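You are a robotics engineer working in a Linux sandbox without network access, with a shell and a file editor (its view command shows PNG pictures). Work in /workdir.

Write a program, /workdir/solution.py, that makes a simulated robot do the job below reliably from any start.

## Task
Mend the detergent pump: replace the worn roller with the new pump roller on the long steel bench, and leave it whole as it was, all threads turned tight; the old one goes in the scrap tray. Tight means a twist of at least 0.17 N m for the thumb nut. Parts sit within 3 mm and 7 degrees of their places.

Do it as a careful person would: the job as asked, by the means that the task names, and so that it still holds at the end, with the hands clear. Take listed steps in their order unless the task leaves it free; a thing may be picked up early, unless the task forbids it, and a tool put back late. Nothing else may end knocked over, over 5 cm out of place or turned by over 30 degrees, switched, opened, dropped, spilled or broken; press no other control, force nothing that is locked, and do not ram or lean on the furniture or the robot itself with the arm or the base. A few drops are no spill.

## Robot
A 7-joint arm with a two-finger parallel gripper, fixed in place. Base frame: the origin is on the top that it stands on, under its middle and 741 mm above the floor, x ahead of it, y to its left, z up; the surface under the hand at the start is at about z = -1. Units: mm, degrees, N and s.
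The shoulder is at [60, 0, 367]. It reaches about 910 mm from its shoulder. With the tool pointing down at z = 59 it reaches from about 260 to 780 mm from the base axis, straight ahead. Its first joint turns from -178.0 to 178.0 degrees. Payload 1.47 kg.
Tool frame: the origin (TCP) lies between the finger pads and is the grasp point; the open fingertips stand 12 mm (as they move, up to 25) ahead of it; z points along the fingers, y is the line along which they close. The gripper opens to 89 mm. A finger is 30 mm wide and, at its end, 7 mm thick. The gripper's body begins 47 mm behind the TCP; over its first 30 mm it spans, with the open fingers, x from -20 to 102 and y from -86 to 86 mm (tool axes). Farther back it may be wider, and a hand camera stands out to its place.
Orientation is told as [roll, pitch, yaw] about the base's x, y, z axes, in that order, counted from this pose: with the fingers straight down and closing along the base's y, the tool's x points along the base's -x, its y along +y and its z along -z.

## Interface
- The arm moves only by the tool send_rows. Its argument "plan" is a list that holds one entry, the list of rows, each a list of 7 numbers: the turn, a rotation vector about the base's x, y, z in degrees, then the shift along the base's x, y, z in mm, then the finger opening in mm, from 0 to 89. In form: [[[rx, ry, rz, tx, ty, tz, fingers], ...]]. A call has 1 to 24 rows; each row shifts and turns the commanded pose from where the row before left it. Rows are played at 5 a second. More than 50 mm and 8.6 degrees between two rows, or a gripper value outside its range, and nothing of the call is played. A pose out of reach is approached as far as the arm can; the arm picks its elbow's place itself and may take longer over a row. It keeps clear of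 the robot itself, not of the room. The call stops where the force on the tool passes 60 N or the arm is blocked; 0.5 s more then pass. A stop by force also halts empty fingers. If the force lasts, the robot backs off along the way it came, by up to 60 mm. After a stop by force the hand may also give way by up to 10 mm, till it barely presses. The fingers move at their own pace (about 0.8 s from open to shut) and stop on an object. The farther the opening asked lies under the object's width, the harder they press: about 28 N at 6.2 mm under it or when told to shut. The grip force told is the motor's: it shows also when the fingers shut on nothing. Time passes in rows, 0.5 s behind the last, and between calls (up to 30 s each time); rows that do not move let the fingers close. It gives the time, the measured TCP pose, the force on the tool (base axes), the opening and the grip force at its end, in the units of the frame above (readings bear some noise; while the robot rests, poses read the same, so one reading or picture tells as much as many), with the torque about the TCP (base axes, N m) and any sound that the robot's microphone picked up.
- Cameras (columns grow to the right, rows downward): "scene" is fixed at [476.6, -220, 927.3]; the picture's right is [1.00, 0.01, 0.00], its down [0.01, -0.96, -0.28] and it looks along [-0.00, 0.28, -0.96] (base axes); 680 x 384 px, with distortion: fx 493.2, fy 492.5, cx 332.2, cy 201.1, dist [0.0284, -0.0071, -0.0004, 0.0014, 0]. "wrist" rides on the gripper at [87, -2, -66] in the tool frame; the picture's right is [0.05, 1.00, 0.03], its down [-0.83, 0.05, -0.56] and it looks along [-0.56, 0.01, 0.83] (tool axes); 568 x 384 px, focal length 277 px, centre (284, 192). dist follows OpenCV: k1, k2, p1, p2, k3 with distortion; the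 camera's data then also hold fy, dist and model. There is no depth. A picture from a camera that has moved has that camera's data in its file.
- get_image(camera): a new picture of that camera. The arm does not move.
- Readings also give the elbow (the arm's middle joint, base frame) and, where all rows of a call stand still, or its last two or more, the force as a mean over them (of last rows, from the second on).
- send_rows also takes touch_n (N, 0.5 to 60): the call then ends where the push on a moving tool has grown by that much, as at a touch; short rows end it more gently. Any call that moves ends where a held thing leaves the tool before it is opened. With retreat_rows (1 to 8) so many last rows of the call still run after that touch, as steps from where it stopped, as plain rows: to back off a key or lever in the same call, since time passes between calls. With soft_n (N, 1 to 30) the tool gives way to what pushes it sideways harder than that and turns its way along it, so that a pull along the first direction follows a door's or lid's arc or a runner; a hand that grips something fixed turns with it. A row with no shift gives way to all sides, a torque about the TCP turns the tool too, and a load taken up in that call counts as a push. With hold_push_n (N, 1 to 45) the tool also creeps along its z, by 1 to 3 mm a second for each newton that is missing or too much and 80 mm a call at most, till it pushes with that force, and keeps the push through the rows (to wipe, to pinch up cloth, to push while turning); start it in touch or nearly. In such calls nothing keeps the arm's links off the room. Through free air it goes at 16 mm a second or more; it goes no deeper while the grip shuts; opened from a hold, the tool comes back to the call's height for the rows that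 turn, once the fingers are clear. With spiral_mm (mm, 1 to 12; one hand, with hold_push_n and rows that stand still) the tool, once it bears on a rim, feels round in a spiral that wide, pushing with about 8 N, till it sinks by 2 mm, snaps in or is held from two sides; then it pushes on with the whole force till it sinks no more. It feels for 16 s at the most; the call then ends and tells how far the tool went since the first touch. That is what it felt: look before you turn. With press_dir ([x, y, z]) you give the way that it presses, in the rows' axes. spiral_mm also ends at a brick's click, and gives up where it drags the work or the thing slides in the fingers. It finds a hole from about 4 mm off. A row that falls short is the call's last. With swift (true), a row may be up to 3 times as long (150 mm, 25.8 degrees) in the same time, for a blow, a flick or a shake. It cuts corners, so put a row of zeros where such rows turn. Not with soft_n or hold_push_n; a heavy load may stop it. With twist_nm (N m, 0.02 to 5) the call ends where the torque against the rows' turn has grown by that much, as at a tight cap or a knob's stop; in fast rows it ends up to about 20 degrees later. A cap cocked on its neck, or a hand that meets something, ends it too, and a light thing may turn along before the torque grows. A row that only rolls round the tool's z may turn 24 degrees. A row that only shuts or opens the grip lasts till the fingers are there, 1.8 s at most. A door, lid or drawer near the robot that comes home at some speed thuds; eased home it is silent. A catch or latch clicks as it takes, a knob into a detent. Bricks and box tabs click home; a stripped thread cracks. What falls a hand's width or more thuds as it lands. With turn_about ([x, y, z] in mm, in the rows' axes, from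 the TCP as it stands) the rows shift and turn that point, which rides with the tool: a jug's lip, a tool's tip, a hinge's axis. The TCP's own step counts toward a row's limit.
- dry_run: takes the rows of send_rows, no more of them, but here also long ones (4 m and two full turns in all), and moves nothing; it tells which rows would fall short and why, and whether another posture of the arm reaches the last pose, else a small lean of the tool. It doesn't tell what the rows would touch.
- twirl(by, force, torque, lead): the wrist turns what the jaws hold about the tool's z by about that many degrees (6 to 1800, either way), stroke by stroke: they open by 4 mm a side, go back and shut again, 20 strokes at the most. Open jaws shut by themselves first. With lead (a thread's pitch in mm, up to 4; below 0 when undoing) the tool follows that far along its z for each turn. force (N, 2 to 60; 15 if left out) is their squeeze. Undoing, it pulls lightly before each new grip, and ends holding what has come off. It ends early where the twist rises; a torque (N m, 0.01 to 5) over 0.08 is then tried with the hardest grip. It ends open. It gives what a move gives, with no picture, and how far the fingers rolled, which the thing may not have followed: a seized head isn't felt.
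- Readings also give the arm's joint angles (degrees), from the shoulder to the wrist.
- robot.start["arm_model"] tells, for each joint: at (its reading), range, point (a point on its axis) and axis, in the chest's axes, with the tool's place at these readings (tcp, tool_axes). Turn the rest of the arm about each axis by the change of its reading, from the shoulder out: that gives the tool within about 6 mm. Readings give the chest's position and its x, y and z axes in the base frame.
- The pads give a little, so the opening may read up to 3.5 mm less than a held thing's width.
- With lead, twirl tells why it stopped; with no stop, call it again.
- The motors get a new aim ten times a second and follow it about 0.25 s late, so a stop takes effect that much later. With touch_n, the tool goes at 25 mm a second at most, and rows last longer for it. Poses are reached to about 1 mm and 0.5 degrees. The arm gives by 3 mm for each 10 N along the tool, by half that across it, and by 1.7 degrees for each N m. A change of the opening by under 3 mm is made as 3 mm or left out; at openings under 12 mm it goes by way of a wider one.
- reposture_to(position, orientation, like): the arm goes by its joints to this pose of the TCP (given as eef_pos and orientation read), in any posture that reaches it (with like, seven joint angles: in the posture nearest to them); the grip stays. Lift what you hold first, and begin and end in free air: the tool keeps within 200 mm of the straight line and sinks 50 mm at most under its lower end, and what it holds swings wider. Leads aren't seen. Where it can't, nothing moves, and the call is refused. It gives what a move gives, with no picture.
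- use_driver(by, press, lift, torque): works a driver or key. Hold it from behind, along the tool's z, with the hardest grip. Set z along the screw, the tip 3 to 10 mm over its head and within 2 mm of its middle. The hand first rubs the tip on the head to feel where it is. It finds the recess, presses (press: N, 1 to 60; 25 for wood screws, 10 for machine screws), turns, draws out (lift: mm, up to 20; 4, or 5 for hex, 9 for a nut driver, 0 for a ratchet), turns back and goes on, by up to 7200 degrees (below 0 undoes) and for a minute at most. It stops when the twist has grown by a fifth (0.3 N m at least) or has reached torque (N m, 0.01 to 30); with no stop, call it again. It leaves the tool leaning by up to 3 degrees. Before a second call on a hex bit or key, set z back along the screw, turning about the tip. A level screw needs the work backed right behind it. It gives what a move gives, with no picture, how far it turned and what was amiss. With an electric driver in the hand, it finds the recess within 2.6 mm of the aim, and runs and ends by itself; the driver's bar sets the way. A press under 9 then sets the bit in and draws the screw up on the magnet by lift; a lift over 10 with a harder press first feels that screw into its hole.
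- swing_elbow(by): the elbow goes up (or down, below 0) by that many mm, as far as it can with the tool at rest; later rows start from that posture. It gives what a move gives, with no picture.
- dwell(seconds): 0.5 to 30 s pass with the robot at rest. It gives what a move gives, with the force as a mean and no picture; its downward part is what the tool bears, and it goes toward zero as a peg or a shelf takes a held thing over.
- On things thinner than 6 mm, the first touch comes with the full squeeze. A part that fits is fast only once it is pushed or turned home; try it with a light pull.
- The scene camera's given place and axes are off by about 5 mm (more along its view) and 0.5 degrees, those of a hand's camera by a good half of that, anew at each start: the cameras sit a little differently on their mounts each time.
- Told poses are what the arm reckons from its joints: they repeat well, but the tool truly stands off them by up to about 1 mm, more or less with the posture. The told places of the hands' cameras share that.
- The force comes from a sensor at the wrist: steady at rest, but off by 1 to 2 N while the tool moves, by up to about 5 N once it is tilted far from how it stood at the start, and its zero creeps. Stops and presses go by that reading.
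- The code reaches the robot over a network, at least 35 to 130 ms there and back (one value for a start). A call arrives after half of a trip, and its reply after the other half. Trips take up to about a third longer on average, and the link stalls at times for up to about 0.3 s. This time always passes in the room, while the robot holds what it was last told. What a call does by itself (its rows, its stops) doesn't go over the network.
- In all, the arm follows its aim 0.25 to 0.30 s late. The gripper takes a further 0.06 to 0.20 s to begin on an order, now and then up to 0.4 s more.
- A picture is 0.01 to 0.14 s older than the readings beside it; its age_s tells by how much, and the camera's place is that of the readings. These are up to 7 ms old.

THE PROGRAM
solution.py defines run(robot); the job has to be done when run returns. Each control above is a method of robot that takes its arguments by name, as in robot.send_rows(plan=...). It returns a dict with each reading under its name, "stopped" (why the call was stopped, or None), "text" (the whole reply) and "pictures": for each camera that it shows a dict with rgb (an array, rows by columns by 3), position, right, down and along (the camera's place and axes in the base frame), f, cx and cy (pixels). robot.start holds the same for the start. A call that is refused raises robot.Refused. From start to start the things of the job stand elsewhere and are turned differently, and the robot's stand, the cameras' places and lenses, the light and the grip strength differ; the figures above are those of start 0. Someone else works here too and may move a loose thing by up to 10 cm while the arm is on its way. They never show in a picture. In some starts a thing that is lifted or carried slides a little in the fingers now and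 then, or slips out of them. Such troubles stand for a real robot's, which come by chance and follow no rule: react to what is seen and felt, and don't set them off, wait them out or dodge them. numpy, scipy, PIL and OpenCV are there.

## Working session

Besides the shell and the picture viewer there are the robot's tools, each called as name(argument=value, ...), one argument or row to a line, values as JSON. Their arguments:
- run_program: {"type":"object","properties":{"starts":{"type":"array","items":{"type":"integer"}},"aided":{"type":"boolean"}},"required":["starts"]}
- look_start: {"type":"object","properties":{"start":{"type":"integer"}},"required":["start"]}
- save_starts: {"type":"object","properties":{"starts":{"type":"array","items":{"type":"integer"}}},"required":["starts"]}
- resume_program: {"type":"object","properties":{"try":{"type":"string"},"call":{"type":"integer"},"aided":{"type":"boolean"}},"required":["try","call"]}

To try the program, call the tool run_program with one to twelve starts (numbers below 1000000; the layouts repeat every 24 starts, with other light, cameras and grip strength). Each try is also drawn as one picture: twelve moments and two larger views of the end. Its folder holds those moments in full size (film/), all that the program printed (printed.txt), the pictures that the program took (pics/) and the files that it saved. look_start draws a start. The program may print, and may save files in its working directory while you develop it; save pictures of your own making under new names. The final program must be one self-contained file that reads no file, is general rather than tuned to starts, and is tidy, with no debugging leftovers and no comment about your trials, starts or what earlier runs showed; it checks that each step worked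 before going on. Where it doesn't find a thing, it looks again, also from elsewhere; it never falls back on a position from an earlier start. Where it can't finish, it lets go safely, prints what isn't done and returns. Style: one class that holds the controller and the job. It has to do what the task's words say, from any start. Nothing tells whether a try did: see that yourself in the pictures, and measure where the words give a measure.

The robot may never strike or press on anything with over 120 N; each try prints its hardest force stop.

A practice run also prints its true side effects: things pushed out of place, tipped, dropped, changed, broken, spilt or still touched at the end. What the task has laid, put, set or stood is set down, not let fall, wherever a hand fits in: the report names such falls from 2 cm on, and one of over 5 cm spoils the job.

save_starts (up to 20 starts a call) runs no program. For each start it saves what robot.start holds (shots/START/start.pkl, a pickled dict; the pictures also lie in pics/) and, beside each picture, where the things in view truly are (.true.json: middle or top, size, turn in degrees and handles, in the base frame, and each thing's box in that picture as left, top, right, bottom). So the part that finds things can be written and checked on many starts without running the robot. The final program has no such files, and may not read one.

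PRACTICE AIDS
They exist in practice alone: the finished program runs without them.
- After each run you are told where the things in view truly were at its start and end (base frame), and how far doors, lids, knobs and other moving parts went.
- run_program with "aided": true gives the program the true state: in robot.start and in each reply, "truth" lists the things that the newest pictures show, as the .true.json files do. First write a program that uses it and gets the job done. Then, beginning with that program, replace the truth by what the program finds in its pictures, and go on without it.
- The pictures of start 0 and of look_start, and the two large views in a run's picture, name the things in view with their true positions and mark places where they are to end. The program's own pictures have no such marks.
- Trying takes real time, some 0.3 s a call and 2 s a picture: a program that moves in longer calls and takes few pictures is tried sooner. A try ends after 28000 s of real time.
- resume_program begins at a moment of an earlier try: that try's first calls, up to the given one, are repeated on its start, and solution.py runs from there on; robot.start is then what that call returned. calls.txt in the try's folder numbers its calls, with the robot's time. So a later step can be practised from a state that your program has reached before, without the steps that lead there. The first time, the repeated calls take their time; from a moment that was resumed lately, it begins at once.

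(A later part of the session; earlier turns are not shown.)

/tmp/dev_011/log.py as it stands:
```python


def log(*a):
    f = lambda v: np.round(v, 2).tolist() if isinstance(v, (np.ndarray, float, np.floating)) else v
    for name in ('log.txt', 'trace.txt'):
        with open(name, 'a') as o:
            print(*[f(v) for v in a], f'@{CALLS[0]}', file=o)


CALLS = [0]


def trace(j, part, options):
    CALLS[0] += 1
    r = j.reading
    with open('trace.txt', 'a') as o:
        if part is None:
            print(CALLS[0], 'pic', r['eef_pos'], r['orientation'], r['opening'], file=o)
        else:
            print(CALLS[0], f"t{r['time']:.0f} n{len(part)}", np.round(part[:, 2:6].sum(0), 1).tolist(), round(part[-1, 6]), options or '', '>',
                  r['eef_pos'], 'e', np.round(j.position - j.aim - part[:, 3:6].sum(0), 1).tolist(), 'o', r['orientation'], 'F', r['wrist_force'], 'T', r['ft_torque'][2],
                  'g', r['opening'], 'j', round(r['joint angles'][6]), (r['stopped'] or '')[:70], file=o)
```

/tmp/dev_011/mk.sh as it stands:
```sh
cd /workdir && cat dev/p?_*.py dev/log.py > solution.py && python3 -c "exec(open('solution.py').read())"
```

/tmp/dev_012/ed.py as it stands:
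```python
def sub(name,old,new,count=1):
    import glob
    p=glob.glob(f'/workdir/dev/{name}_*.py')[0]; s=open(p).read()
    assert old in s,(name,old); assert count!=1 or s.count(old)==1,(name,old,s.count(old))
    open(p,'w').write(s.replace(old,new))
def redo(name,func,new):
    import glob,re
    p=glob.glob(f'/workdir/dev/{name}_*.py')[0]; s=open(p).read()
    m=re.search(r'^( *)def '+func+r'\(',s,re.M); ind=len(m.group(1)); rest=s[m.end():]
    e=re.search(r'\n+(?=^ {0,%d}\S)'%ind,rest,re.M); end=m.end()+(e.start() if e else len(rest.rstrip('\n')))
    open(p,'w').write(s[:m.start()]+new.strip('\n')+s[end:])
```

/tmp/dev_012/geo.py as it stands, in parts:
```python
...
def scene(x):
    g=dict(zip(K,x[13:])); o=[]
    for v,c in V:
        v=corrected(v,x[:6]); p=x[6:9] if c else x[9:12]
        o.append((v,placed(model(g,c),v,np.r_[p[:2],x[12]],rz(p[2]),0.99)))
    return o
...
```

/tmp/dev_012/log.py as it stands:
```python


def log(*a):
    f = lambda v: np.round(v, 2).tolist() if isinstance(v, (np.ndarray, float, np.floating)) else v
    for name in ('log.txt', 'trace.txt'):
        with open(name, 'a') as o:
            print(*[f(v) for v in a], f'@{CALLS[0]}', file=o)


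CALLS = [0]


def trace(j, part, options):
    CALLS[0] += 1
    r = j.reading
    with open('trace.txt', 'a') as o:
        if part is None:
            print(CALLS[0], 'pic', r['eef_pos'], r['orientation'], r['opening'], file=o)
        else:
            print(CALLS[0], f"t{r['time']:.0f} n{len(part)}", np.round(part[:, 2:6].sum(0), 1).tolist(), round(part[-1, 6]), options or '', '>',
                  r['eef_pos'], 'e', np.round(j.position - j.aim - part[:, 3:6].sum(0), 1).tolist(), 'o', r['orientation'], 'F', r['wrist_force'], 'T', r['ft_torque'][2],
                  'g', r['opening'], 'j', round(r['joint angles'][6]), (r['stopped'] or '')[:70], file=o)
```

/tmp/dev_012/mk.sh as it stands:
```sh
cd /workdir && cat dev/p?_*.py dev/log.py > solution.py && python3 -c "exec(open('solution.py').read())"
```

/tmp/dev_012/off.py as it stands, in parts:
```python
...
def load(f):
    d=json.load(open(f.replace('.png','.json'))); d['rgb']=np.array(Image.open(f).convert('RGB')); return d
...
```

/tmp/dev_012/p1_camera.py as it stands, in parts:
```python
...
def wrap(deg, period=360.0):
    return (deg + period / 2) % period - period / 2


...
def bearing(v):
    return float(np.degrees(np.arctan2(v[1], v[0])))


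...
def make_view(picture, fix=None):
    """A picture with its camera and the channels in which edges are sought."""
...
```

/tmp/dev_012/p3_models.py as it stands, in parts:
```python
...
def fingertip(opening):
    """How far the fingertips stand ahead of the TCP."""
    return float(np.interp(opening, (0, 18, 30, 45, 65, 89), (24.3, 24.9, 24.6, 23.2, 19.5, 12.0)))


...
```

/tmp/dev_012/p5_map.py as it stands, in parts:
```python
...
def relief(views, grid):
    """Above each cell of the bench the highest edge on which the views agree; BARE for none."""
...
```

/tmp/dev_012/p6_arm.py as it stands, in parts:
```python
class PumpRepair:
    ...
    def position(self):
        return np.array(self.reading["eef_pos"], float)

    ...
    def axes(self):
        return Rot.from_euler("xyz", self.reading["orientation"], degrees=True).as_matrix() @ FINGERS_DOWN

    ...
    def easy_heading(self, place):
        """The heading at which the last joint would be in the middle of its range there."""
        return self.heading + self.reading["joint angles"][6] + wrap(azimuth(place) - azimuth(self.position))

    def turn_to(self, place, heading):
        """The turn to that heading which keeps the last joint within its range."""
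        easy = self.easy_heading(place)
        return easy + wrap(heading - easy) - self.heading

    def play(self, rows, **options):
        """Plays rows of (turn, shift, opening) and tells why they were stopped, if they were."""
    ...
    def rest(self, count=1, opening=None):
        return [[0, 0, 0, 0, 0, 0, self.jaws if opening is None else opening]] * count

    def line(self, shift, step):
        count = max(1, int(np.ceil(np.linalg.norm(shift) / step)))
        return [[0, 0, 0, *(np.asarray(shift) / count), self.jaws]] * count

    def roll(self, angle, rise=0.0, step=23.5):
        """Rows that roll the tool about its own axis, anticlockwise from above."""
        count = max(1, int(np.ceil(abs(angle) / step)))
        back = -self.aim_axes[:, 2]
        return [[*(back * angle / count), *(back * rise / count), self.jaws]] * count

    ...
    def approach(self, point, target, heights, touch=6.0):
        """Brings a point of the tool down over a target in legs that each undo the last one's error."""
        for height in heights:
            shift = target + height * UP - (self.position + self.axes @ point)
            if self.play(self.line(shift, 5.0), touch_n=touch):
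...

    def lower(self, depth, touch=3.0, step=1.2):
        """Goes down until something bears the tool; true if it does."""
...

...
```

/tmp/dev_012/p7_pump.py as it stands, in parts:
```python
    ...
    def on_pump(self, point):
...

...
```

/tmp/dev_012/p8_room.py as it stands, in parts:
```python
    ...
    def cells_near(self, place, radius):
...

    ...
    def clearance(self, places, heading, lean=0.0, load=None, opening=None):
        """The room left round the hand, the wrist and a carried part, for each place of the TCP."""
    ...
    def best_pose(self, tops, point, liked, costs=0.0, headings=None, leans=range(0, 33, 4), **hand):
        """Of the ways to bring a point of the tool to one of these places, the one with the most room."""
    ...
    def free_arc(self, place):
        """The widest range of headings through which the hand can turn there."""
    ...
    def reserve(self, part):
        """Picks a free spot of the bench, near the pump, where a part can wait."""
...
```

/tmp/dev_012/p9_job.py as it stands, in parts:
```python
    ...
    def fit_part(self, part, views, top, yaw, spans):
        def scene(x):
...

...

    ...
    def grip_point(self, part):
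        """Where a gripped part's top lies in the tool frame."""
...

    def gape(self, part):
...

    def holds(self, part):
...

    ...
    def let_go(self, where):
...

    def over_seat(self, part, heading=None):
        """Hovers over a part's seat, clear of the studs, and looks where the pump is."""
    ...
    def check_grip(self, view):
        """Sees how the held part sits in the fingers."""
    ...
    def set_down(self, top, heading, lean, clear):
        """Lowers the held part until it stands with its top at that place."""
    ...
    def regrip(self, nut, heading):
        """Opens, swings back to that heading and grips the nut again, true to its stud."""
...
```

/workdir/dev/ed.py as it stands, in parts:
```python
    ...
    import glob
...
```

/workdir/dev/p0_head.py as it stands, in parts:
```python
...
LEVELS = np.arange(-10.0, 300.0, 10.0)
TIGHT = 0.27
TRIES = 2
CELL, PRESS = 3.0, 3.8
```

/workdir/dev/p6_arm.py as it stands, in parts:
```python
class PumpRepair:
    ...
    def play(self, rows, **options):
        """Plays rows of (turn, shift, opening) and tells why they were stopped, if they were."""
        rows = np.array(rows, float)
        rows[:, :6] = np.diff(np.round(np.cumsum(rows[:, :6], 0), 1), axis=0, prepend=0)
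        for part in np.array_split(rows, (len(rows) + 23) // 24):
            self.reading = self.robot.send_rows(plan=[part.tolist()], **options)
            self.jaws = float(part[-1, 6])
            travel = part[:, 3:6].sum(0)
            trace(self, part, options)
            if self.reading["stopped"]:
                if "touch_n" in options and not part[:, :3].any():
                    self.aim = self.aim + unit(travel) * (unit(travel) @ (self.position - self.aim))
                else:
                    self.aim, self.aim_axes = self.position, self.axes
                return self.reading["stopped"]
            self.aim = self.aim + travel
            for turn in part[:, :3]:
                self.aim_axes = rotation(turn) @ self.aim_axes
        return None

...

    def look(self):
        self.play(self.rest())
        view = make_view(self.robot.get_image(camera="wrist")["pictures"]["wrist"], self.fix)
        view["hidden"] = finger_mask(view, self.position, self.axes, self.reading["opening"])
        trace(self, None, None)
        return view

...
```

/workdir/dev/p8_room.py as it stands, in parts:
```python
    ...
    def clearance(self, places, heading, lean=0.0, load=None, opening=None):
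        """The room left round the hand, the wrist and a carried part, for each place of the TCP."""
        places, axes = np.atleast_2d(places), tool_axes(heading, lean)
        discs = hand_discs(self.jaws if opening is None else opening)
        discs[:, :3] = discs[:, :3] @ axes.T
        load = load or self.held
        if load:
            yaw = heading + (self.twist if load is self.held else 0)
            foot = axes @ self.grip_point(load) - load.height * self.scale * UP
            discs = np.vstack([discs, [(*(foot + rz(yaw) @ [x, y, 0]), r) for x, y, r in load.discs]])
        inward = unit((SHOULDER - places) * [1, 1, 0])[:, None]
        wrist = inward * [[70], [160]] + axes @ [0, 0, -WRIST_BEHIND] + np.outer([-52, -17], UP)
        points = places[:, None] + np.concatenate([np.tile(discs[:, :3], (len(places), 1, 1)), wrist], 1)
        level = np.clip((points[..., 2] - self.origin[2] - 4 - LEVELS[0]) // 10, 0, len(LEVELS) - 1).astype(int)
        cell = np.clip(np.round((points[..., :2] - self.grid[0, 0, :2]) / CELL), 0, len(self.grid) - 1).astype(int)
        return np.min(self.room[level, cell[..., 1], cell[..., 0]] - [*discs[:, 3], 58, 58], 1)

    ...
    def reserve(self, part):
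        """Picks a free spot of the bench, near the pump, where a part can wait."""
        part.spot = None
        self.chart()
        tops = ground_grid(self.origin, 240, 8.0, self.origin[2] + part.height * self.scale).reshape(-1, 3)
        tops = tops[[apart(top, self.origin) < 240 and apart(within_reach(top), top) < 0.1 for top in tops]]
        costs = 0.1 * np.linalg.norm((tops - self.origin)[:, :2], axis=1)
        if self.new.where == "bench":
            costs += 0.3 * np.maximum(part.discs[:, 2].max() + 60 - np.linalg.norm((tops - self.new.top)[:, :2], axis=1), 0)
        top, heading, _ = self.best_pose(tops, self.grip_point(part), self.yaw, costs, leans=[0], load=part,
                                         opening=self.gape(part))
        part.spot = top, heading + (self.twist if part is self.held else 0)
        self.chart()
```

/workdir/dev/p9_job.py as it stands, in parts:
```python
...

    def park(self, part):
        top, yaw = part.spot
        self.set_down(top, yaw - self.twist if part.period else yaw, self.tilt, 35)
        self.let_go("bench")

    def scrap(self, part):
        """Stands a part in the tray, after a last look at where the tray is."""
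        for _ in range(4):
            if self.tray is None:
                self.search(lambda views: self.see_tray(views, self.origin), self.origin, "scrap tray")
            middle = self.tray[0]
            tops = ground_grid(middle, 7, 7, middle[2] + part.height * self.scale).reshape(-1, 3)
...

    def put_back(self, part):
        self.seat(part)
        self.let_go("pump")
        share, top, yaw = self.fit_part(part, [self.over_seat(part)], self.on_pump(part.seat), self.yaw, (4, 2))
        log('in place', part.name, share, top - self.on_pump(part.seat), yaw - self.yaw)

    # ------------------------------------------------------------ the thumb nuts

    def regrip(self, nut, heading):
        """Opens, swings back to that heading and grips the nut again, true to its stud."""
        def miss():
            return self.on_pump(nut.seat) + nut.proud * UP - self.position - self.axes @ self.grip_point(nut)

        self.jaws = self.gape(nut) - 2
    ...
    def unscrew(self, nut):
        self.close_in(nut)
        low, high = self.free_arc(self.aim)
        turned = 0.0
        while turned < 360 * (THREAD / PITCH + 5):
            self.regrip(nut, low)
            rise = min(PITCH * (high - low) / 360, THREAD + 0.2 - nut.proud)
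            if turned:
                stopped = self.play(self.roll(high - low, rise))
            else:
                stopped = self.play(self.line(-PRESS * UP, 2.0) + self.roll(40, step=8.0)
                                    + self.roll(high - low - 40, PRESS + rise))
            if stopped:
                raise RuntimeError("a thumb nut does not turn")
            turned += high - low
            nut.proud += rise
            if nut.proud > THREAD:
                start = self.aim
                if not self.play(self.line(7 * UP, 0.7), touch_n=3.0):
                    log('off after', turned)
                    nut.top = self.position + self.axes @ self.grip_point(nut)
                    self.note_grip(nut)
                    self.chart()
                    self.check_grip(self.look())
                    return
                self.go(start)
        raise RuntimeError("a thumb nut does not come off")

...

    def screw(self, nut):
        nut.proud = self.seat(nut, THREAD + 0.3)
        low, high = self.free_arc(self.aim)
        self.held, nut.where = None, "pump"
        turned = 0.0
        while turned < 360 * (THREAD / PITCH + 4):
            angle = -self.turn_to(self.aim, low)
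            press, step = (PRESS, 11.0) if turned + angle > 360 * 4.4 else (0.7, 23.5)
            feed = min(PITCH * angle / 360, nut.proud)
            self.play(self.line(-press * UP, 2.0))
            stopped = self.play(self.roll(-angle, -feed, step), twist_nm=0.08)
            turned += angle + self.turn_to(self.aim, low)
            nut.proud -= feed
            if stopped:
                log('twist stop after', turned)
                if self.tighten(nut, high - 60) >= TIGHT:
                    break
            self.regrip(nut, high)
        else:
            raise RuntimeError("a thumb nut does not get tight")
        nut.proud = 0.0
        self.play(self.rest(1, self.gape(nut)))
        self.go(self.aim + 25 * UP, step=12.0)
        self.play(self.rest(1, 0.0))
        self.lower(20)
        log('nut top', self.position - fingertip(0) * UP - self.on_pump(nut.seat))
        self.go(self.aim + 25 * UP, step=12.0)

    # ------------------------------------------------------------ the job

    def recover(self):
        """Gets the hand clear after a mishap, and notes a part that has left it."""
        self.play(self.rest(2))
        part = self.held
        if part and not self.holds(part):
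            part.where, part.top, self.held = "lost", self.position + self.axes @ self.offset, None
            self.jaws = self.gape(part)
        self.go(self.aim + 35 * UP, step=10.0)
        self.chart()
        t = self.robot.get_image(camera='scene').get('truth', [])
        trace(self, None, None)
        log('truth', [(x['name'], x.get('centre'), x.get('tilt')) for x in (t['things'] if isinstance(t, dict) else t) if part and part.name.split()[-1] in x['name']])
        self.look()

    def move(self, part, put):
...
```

resume_program(
  try="012_start20",
  call=368,
  aided=true,
)

```text
start 20: the program ran to its end; ended at 572 s after 64 calls; force stops 0; side effects: dose nut0 is still touched; dose nut0 was turned back after it was tightened; picture: runs/016_start20/film.png
truly, at the start (base frame, mm): pump roller middle [242.0, 221.0, 51.0], turned 14.0 degrees; pump roller middle [412.0, 357.0, 6.0], turned 123.0 degrees; pump roller middle [253.0, 258.0, 51.0], turned 15.0 degrees; roller retainer middle [257.0, 242.0, 70.0], turned 15.0 degrees; pump cover middle [258.0, 237.0, 69.0], turned 15.0 degrees; thumb nut middle [202.0, 222.0, 96.0], turned 162.0 degrees; thumb nut middle [314.0, 251.0, 95.0], turned 15.0 degrees; worn roller middle [280.0, 231.0, 51.0], turned 15.0 degrees; scrap tray top [426.0, 187.0, -1.0], turned 28.0 degrees; leaflet middle [235.0, 475.0, 127.0], turned 11.0 degrees; detergent pump middle [261.0, 227.0, 44.0], turned 15.0 degrees; scrap tray middle [426.0, 187.0, 9.0], turned 28.0 degrees; pizza box left back ear middle [537.0, 297.0, -4.0], turned to 0.0 degrees (shut 90.0, open 0.0); pizza box left lid wing middle [525.0, 404.0, -4.0], turned to 0.0 degrees (shut 90.0, open 0.0); carbon cartridge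 middle [483.0, 26.0, 108.0], turned 118.0 degrees; pizza box left side middle [557.0, 192.0, -4.0], turned to 0.0 degrees (shut 90.0, open 0.0)
truly, at the end (base frame, mm): pump roller middle [243.0, 220.0, 51.0], turned 14.0 degrees; pump roller middle [281.0, 230.0, 51.0], turned 143.0 degrees; pump roller middle [254.0, 258.0, 51.0], turned 15.0 degrees; roller retainer middle [258.0, 242.0, 70.0], turned 14.0 degrees; pump cover middle [259.0, 236.0, 69.0], turned 14.0 degrees; thumb nut middle [203.0, 222.0, 95.0], turned -15.0 degrees; thumb nut middle [331.0, 341.0, 4.0], turned 139.0 degrees; worn roller middle [427.0, 187.0, 10.0], turned 7.0 degrees; scrap tray top [426.0, 187.0, -1.0], turned 28.0 degrees; detergent pump middle [261.0, 226.0, 44.0], turned 15.0 degrees; pivot pin middle [48.0, 289.0, 2.0], turned -44.0 degrees; leaflet middle [235.0, 475.0, 127.0], turned 11.0 degrees; scrap tray middle [426.0, 187.0, 9.0], turned 28.0 degrees; tumbler middle [307.0, -17.0, 41.0], turned -98.0 degrees; draw lever middle [-45.0, 320.0, 27.0], turned 9.0 degrees; draw lever middle [-62.0, 392.0, 27.0], turned 23.0 degrees
truly, parts that move: pizza box left back ear turns from 90 (shut) to 0 (open) degrees: 0 at the start, 0 to 0 on the way, 0 at the end; pizza box left lid wing turns from 90 (shut) to 0 (open) degrees: 0 at the start, 0 to 0 on the way, 0 at the end; pizza box left side turns from 90 (shut) to 0 (open) degrees: 0 at the start, 0 to 0 on the way, 0 at the end; pizza box left front ear turns from 90 (shut) to 0 (open) degrees: 0 at the start, 0 to 0 on the way, 0 at the end; pizza box back wall turns from 90 (shut) to 0 (open) degrees: -0 at the start, -0 to -0 on the way, -0 at the end; pizza box lid turns from 90 (shut) to 0 (open) degrees: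 0 at the start, 0 to 0 on the way, 0 at the end
humb', [139.0]), ('deter', [15.0])])
-62.3 [-5.7, -4.4, 10.7] 0.06  (None, [('thumb', [-53.0]), ('thumb', [139.0]), ('deter', [15.0])])
-63.5 [-6.6, -3.8, 11.5] 0.07  (None, [('thumb', [-53.0]), ('thumb', [139.0]), ('deter', [15.0])])
-64.3 [-5.9, -4.2, 11.0] 0.03  (None, [('thumb', [-53.0]), ('thumb', [139.0]), ('deter', [15.0])])
-65.3 [-5.7, -3.2, 8.8] 0.07  (None, [('thumb', [-53.0]), ('thumb', [139.0]), ('deter', [15.0])])
-66.4 [-5.3, -3.2, 7.8] 0.15  (None, [('thumb', [-53.0]), ('thumb', [139.0]), ('deter', [15.0])])
-67.1 [-2.6, -4.5, 7.5] 0.17  (None, [('thumb', [-53.0]), ('thumb', [139.0]), ('deter', [15.0])])
-68.2 [-5.4, -3.5, 8.4] 0.27  (None, [('thumb', [-53.0]), ('thumb', [139.0]), ('deter', [15.0])])
-69.4 [-2.0, -4.8, 7.6] 0.18  (None, [('thumb', [-53.0]), ('thumb', [139.0]), ('deter', [15.0])])
-69.9 [-4.9, -3.9, 8.5] 0.25  (None, [('thumb', [-54.0]), ('thumb', [139.0]), ('deter', [15.0])])
-70.3 [-1.0, -0.1, -0.2] 0.2  
-70.7 [0.5, 0.2, 0.2] 0.01  (None, [('thumb', [-54.0]), ('thumb', [139.0]), ('deter', [15.0])])
-70.7 [-2.0, -0.5, 0.3] 0.05  
-70.6 [-5.4, -1.6, 9.8] 0.02  
-68.3 [-7.0, -1.1, 10.8] -0.25  (None, [('thumb', [-53.0]), ('thumb', [139.0]), ('deter', [15.0])])
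-65.0 [-6.7, -1.1, 8.4] -0.21  (None, [('thumb', [-51.0]), ('thumb', [139.0]), ('deter', [15.0])])
-62.3 [-6.4, -1.8, 9.3] -0.13  (None, [('thumb', [-48.0]), ('thumb', [139.0]), ('deter', [15.0])])
-58.9 [-6.0, -1.5, 8.9] -0.13  (None, [('thumb', [-45.0]), ('thumb', [139.0]), ('deter', [15.0])])
-56.0 [-6.5, -1.7, 10.7] -0.11  (None, [('thumb', [-42.0]), ('thumb', [139.0]), ('deter', [15.0])])
-53.0 [-6.6, -1.5, 10.0] -0.05  (None, [('thumb', [-39.0]), ('thumb', [139.0]), ('deter', [15.0])])
-49.9 [-6.1, -1.8, 10.8] -0.07  (None, [('thumb', [-36.0]), ('thumb', [139.0]), ('deter', [15.0])])
-46.8 [-5.4, -1.2, 9.4] -0.05  (None, [('thumb', [-33.0]), ('thumb', [139.0]), ('deter', [15.0])])
-43.8 [-6.0, -2.2, 11.2] -0.01  (None, [('thumb', [-30.0]), ('thumb', [139.0]), ('deter', [15.0])])
-40.6 [-6.1, -1.5, 10.5] -0.03  (None, [('thumb', [-27.0]), ('thumb', [139.0]), ('deter', [15.0])])
-37.9 [-5.9, -1.7, 9.8] -0.02  (None, [('thumb', [-24.0]), ('thumb', [139.0]), ('deter', [15.0])])
-34.9 [-5.9, -1.9, 9.8] -0.02  (None, [('thumb', [-21.0]), ('thumb', [139.0]), ('deter', [15.0])])
-31.9 [-6.0, -2.1, 9.7] 0.0  (None, [('thumb', [-18.0]), ('thumb', [139.0]), ('deter', [15.0])])
-28.9 [-5.8, -1.6, 9.8] 0.01  (None, [('thumb', [-15.0]), ('thumb', [139.0]), ('deter', [15.0])])
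```

```bash
cd /workdir; cat > /tmp/e.py <<'E'
exec(open('/workdir/dev/ed.py').read())
sub('p6','''            if self.reading["stopped"]:
                if "touch_n"''','''            if self.reading["stopped"] or "hold_push_n" in options:
                if "touch_n"''')
sub('p6','''    def look(self):
        self.play(self.rest())
        view = make_view(self.robot.get_image(camera="wrist")["pictures"]["wrist"], self.fix)
''','''    def tug(self, height):
        """Pulls up lightly; true if something holds the tool back."""
        return bool(self.play(self.line(height * UP, 0.7), touch_n=3.0))

    def feel_in(self):
        """Presses down and feels round for a hole."""
        self.play(self.rest(2), hold_push_n=6.0, spiral_mm=4.0, press_dir=[0, 0, -1])

    def look(self):
        self.play(self.rest())
        reply = self.robot.get_image(camera="wrist")
        view = make_view(reply["pictures"]["wrist"], self.fix)
        log_truth(self, reply)
''')
sub('p8','''        load = load or self.held
''','''        load = self.held if load is None else load
''')
sub('p8','''        top, heading, _ = self.best_pose(tops, self.grip_point(part), self.yaw, costs, leans=[0], load=part,
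                                         opening=self.gape(part))
        part.spot = top, heading + (self.twist if part is self.held else 0)
''','''        tilt, twist = (self.tilt, self.twist) if part is self.held else (0.0, 0.0)
        top, heading, _ = self.best_pose(tops, self.grip_point(part), self.yaw, costs, leans=[tilt], load=part,
                                         opening=self.gape(part))
        part.spot = top, heading + twist
''')
redo('p9','park','''
    def park(self, part):
        self.reserve(part)
        top, yaw = part.spot
        try:
            self.set_down(top, yaw - self.twist, self.tilt, 35)
        except RuntimeError:
            self.relief[self.cells_near(top, 20)] = 30
            raise
        self.let_go("bench")
''')
redo('p9','seat','''
    def offer(self, part):
        """Lowers the held part over its seat until it bears on something."""
        home, entry = self.on_pump(part.seat), part.entry * self.scale

        def ease(heading):
            strain = abs(wrap(heading - self.easy_heading(home))) > WRIST_RANGE
            return min(self.clearance(home + 60 * UP, heading, self.tilt, load=False)[0], 8) - 100 * strain

        turns = np.arange(0, 360, part.period) - self.twist if part.period else (0, -30, 30, -60, 60)
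        self.check_grip(self.over_seat(part, max((self.yaw + turn for turn in turns), key=ease)))
        if part.period:
            self.go(heading=self.heading - wrap(bearing(self.axes[:, 1]) + 90 + self.twist - self.yaw, part.period))
        self.approach(self.offset, self.on_pump(part.seat), (entry + 14, entry + 8, entry + 5))
        self.lower(entry + 10)

    def short_of_seat(self):
        """How high over its seat the held part is."""
        log('seat', self.held.name, self.position + self.axes @ self.offset - self.on_pump(self.held.seat), self.reading['stopped'] and self.reading['stopped'][17:50])
        return (self.position + self.axes @ self.offset - self.on_pump(self.held.seat))[2]

    def feel_top(self, part):
        """Touches a part on the pump with shut fingers; tells how high over its place it is."""
        self.play(self.rest(1, 0.0))
        top = self.on_pump(part.seat)
        self.go(top + (fingertip(0) + part.entry + 6) * UP, lean=0.0)
        self.lower(part.entry + 12)
        height = self.position[2] - fingertip(0) - top[2]
        log('top', part.name, height)
        self.go(self.aim + 25 * UP, step=12.0)
        return height
''')
redo('p9','put_back','''
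    def put_back(self, part):
        self.offer(part)
        if self.short_of_seat() > 1.0:
            self.feel_in()
        if self.short_of_seat() > 2.5 or not self.holds(part):
            raise RuntimeError(f"the {part.name} did not go into its place")
        self.let_go("pump")
        share, top, yaw = self.fit_part(part, [self.over_seat(part)], self.on_pump(part.seat), self.yaw, (4, 2))
        log('in place', part.name, share, top - self.on_pump(part.seat), yaw - self.yaw)
        if part.period:
            self.feel_top(part)
''')
sub('p9','''                if not self.play(self.line(7 * UP, 0.7), touch_n=3.0):''','''                if not self.tug(7):''')
redo('p9','tighten','''
    def tighten(self, nut, heading):
        """Turns a nut on slowly, pressing the pump down; true once it resists with the twist TIGHT."""
        self.regrip(nut, heading)
        self.play(self.line(-PRESS * UP, 2.0) + self.rest(2))
        twists = [0.0]
        while len(twists) < 16 and np.mean(twists[-2:]) < TIGHT:
            self.play(self.roll(-3.0, step=1.5))
            twists.append(self.reading["ft_torque"][2])
        log('tighten', np.array(twists), self.reading['wrist_force'])
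        self.play(self.line(PRESS * UP, 4.0))
        return np.mean(twists[-2:]) >= TIGHT
''')
sub('p0','TIGHT = 0.27\nTRIES = 2','TIGHT = 0.26\nTRIES = 3')
redo('p9','screw','''
    def screw(self, nut):
        self.offer(nut)
        self.short_of_seat()
        if not self.tug(4):
            self.lower(8)
            self.feel_in()
            self.short_of_seat()
            self.play(self.roll(-45))
            if not self.tug(4):
                raise RuntimeError("a thumb nut did not catch its thread")
        if not self.holds(nut):
            raise RuntimeError("a thumb nut is no longer held")
        self.held, nut.where, nut.proud = None, "pump", THREAD
        low, high = self.free_arc(self.aim)
        turned = 0.0
        while turned < 360 * (THREAD / PITCH + 5):
            self.regrip(nut, high)
            press, step = (PRESS, 11.0) if turned + high - low > 360 * 4.2 else (0.7, 23.5)
            feed = min(PITCH * (high - low) / 360, nut.proud)
            self.play(self.line(-press * UP, 2.0))
            stopped = self.play(self.roll(low - high, -feed, step), twist_nm=0.08)
            turned += high - low
            nut.proud -= feed
            if stopped:
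                log('twist stop after', turned + self.turn_to(self.aim, low))
            if stopped and self.tighten(nut, high - 60):
                break
        else:
            raise RuntimeError("a thumb nut does not get tight")
        nut.proud = 0.0
        self.play(self.rest(1, self.gape(nut)))
        self.go(self.aim + 25 * UP, step=12.0)
        self.feel_top(nut)
''')
sub('p9','''        t = self.robot.get_image(camera='scene').get('truth', [])
        trace(self, None, None)
        log('truth', [(x['name'], x.get('centre'), x.get('tilt')) for x in (t['things'] if isinstance(t, dict) else t) if part and part.name.split()[-1] in x['name']])
        self.look()
''','''        log_lost(self, part)
''')
open('/workdir/dev/log.py','a').write('''

def things(reply):
    t = reply.get('truth', [])
    return t['things'] if isinstance(t, dict) else t


def log_truth(j, reply):
    if j.held:
        near = [x for x in things(reply) if j.held.name.split()[-1] in x['name'] and x.get('centre') and np.linalg.norm(j.position - x['centre']) < 70]
        for x in near[:1]:
            log('  true hold', x['name'], j.axes.T @ (x['centre'] - j.position), 'tilt', x.get('tilt'), 'lean', round(j.lean), 'turn', [round(wrap(v - j.heading)) for k, v in x.items() if 'turn' in k or 'yaw' in k])


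def log_lost(j, part):
    t = things(j.robot.get_image(camera='scene'))
    trace(j, None, None)
    t = t + things(j.robot.get_image(camera='wrist'))
    trace(j, None, None)
    log('truth', sorted({(x['name'], tuple(x.get('centre') or ()), x.get('tilt')) for x in t if part and part.name.split()[-1] == x['name'].split()[-1]}))
''')
E
python3 /tmp/e.py && sh dev/mk.sh && python3 - <<'E'
import json,glob
f=glob.glob('/workdir/shots/4/pics/*scene.true.json')[0]; t=json.load(open(f)); t=t['things'] if isinstance(t,dict) else t
print(t[0]); print(t[5])
E
```

```text
{'name': 'pump roller', 'centre': [107.0, 446.0, 49.0], 'size': [19.0, 19.0, 22.0], 'yaw': 73.0, 'tilt': 0, 'foot_top_z': [37.0, 60.0], 'box': [312, 165, 323, 180]}
{'name': 'thumb nut', 'centre': [85.0, 413.0, 92.0], 'size': [24.0, 24.0, 19.0], 'yaw': 73.0, 'tilt': 0, 'foot_top_z': [83.0, 101.0], 'box': [285, 146, 301, 163]}
```

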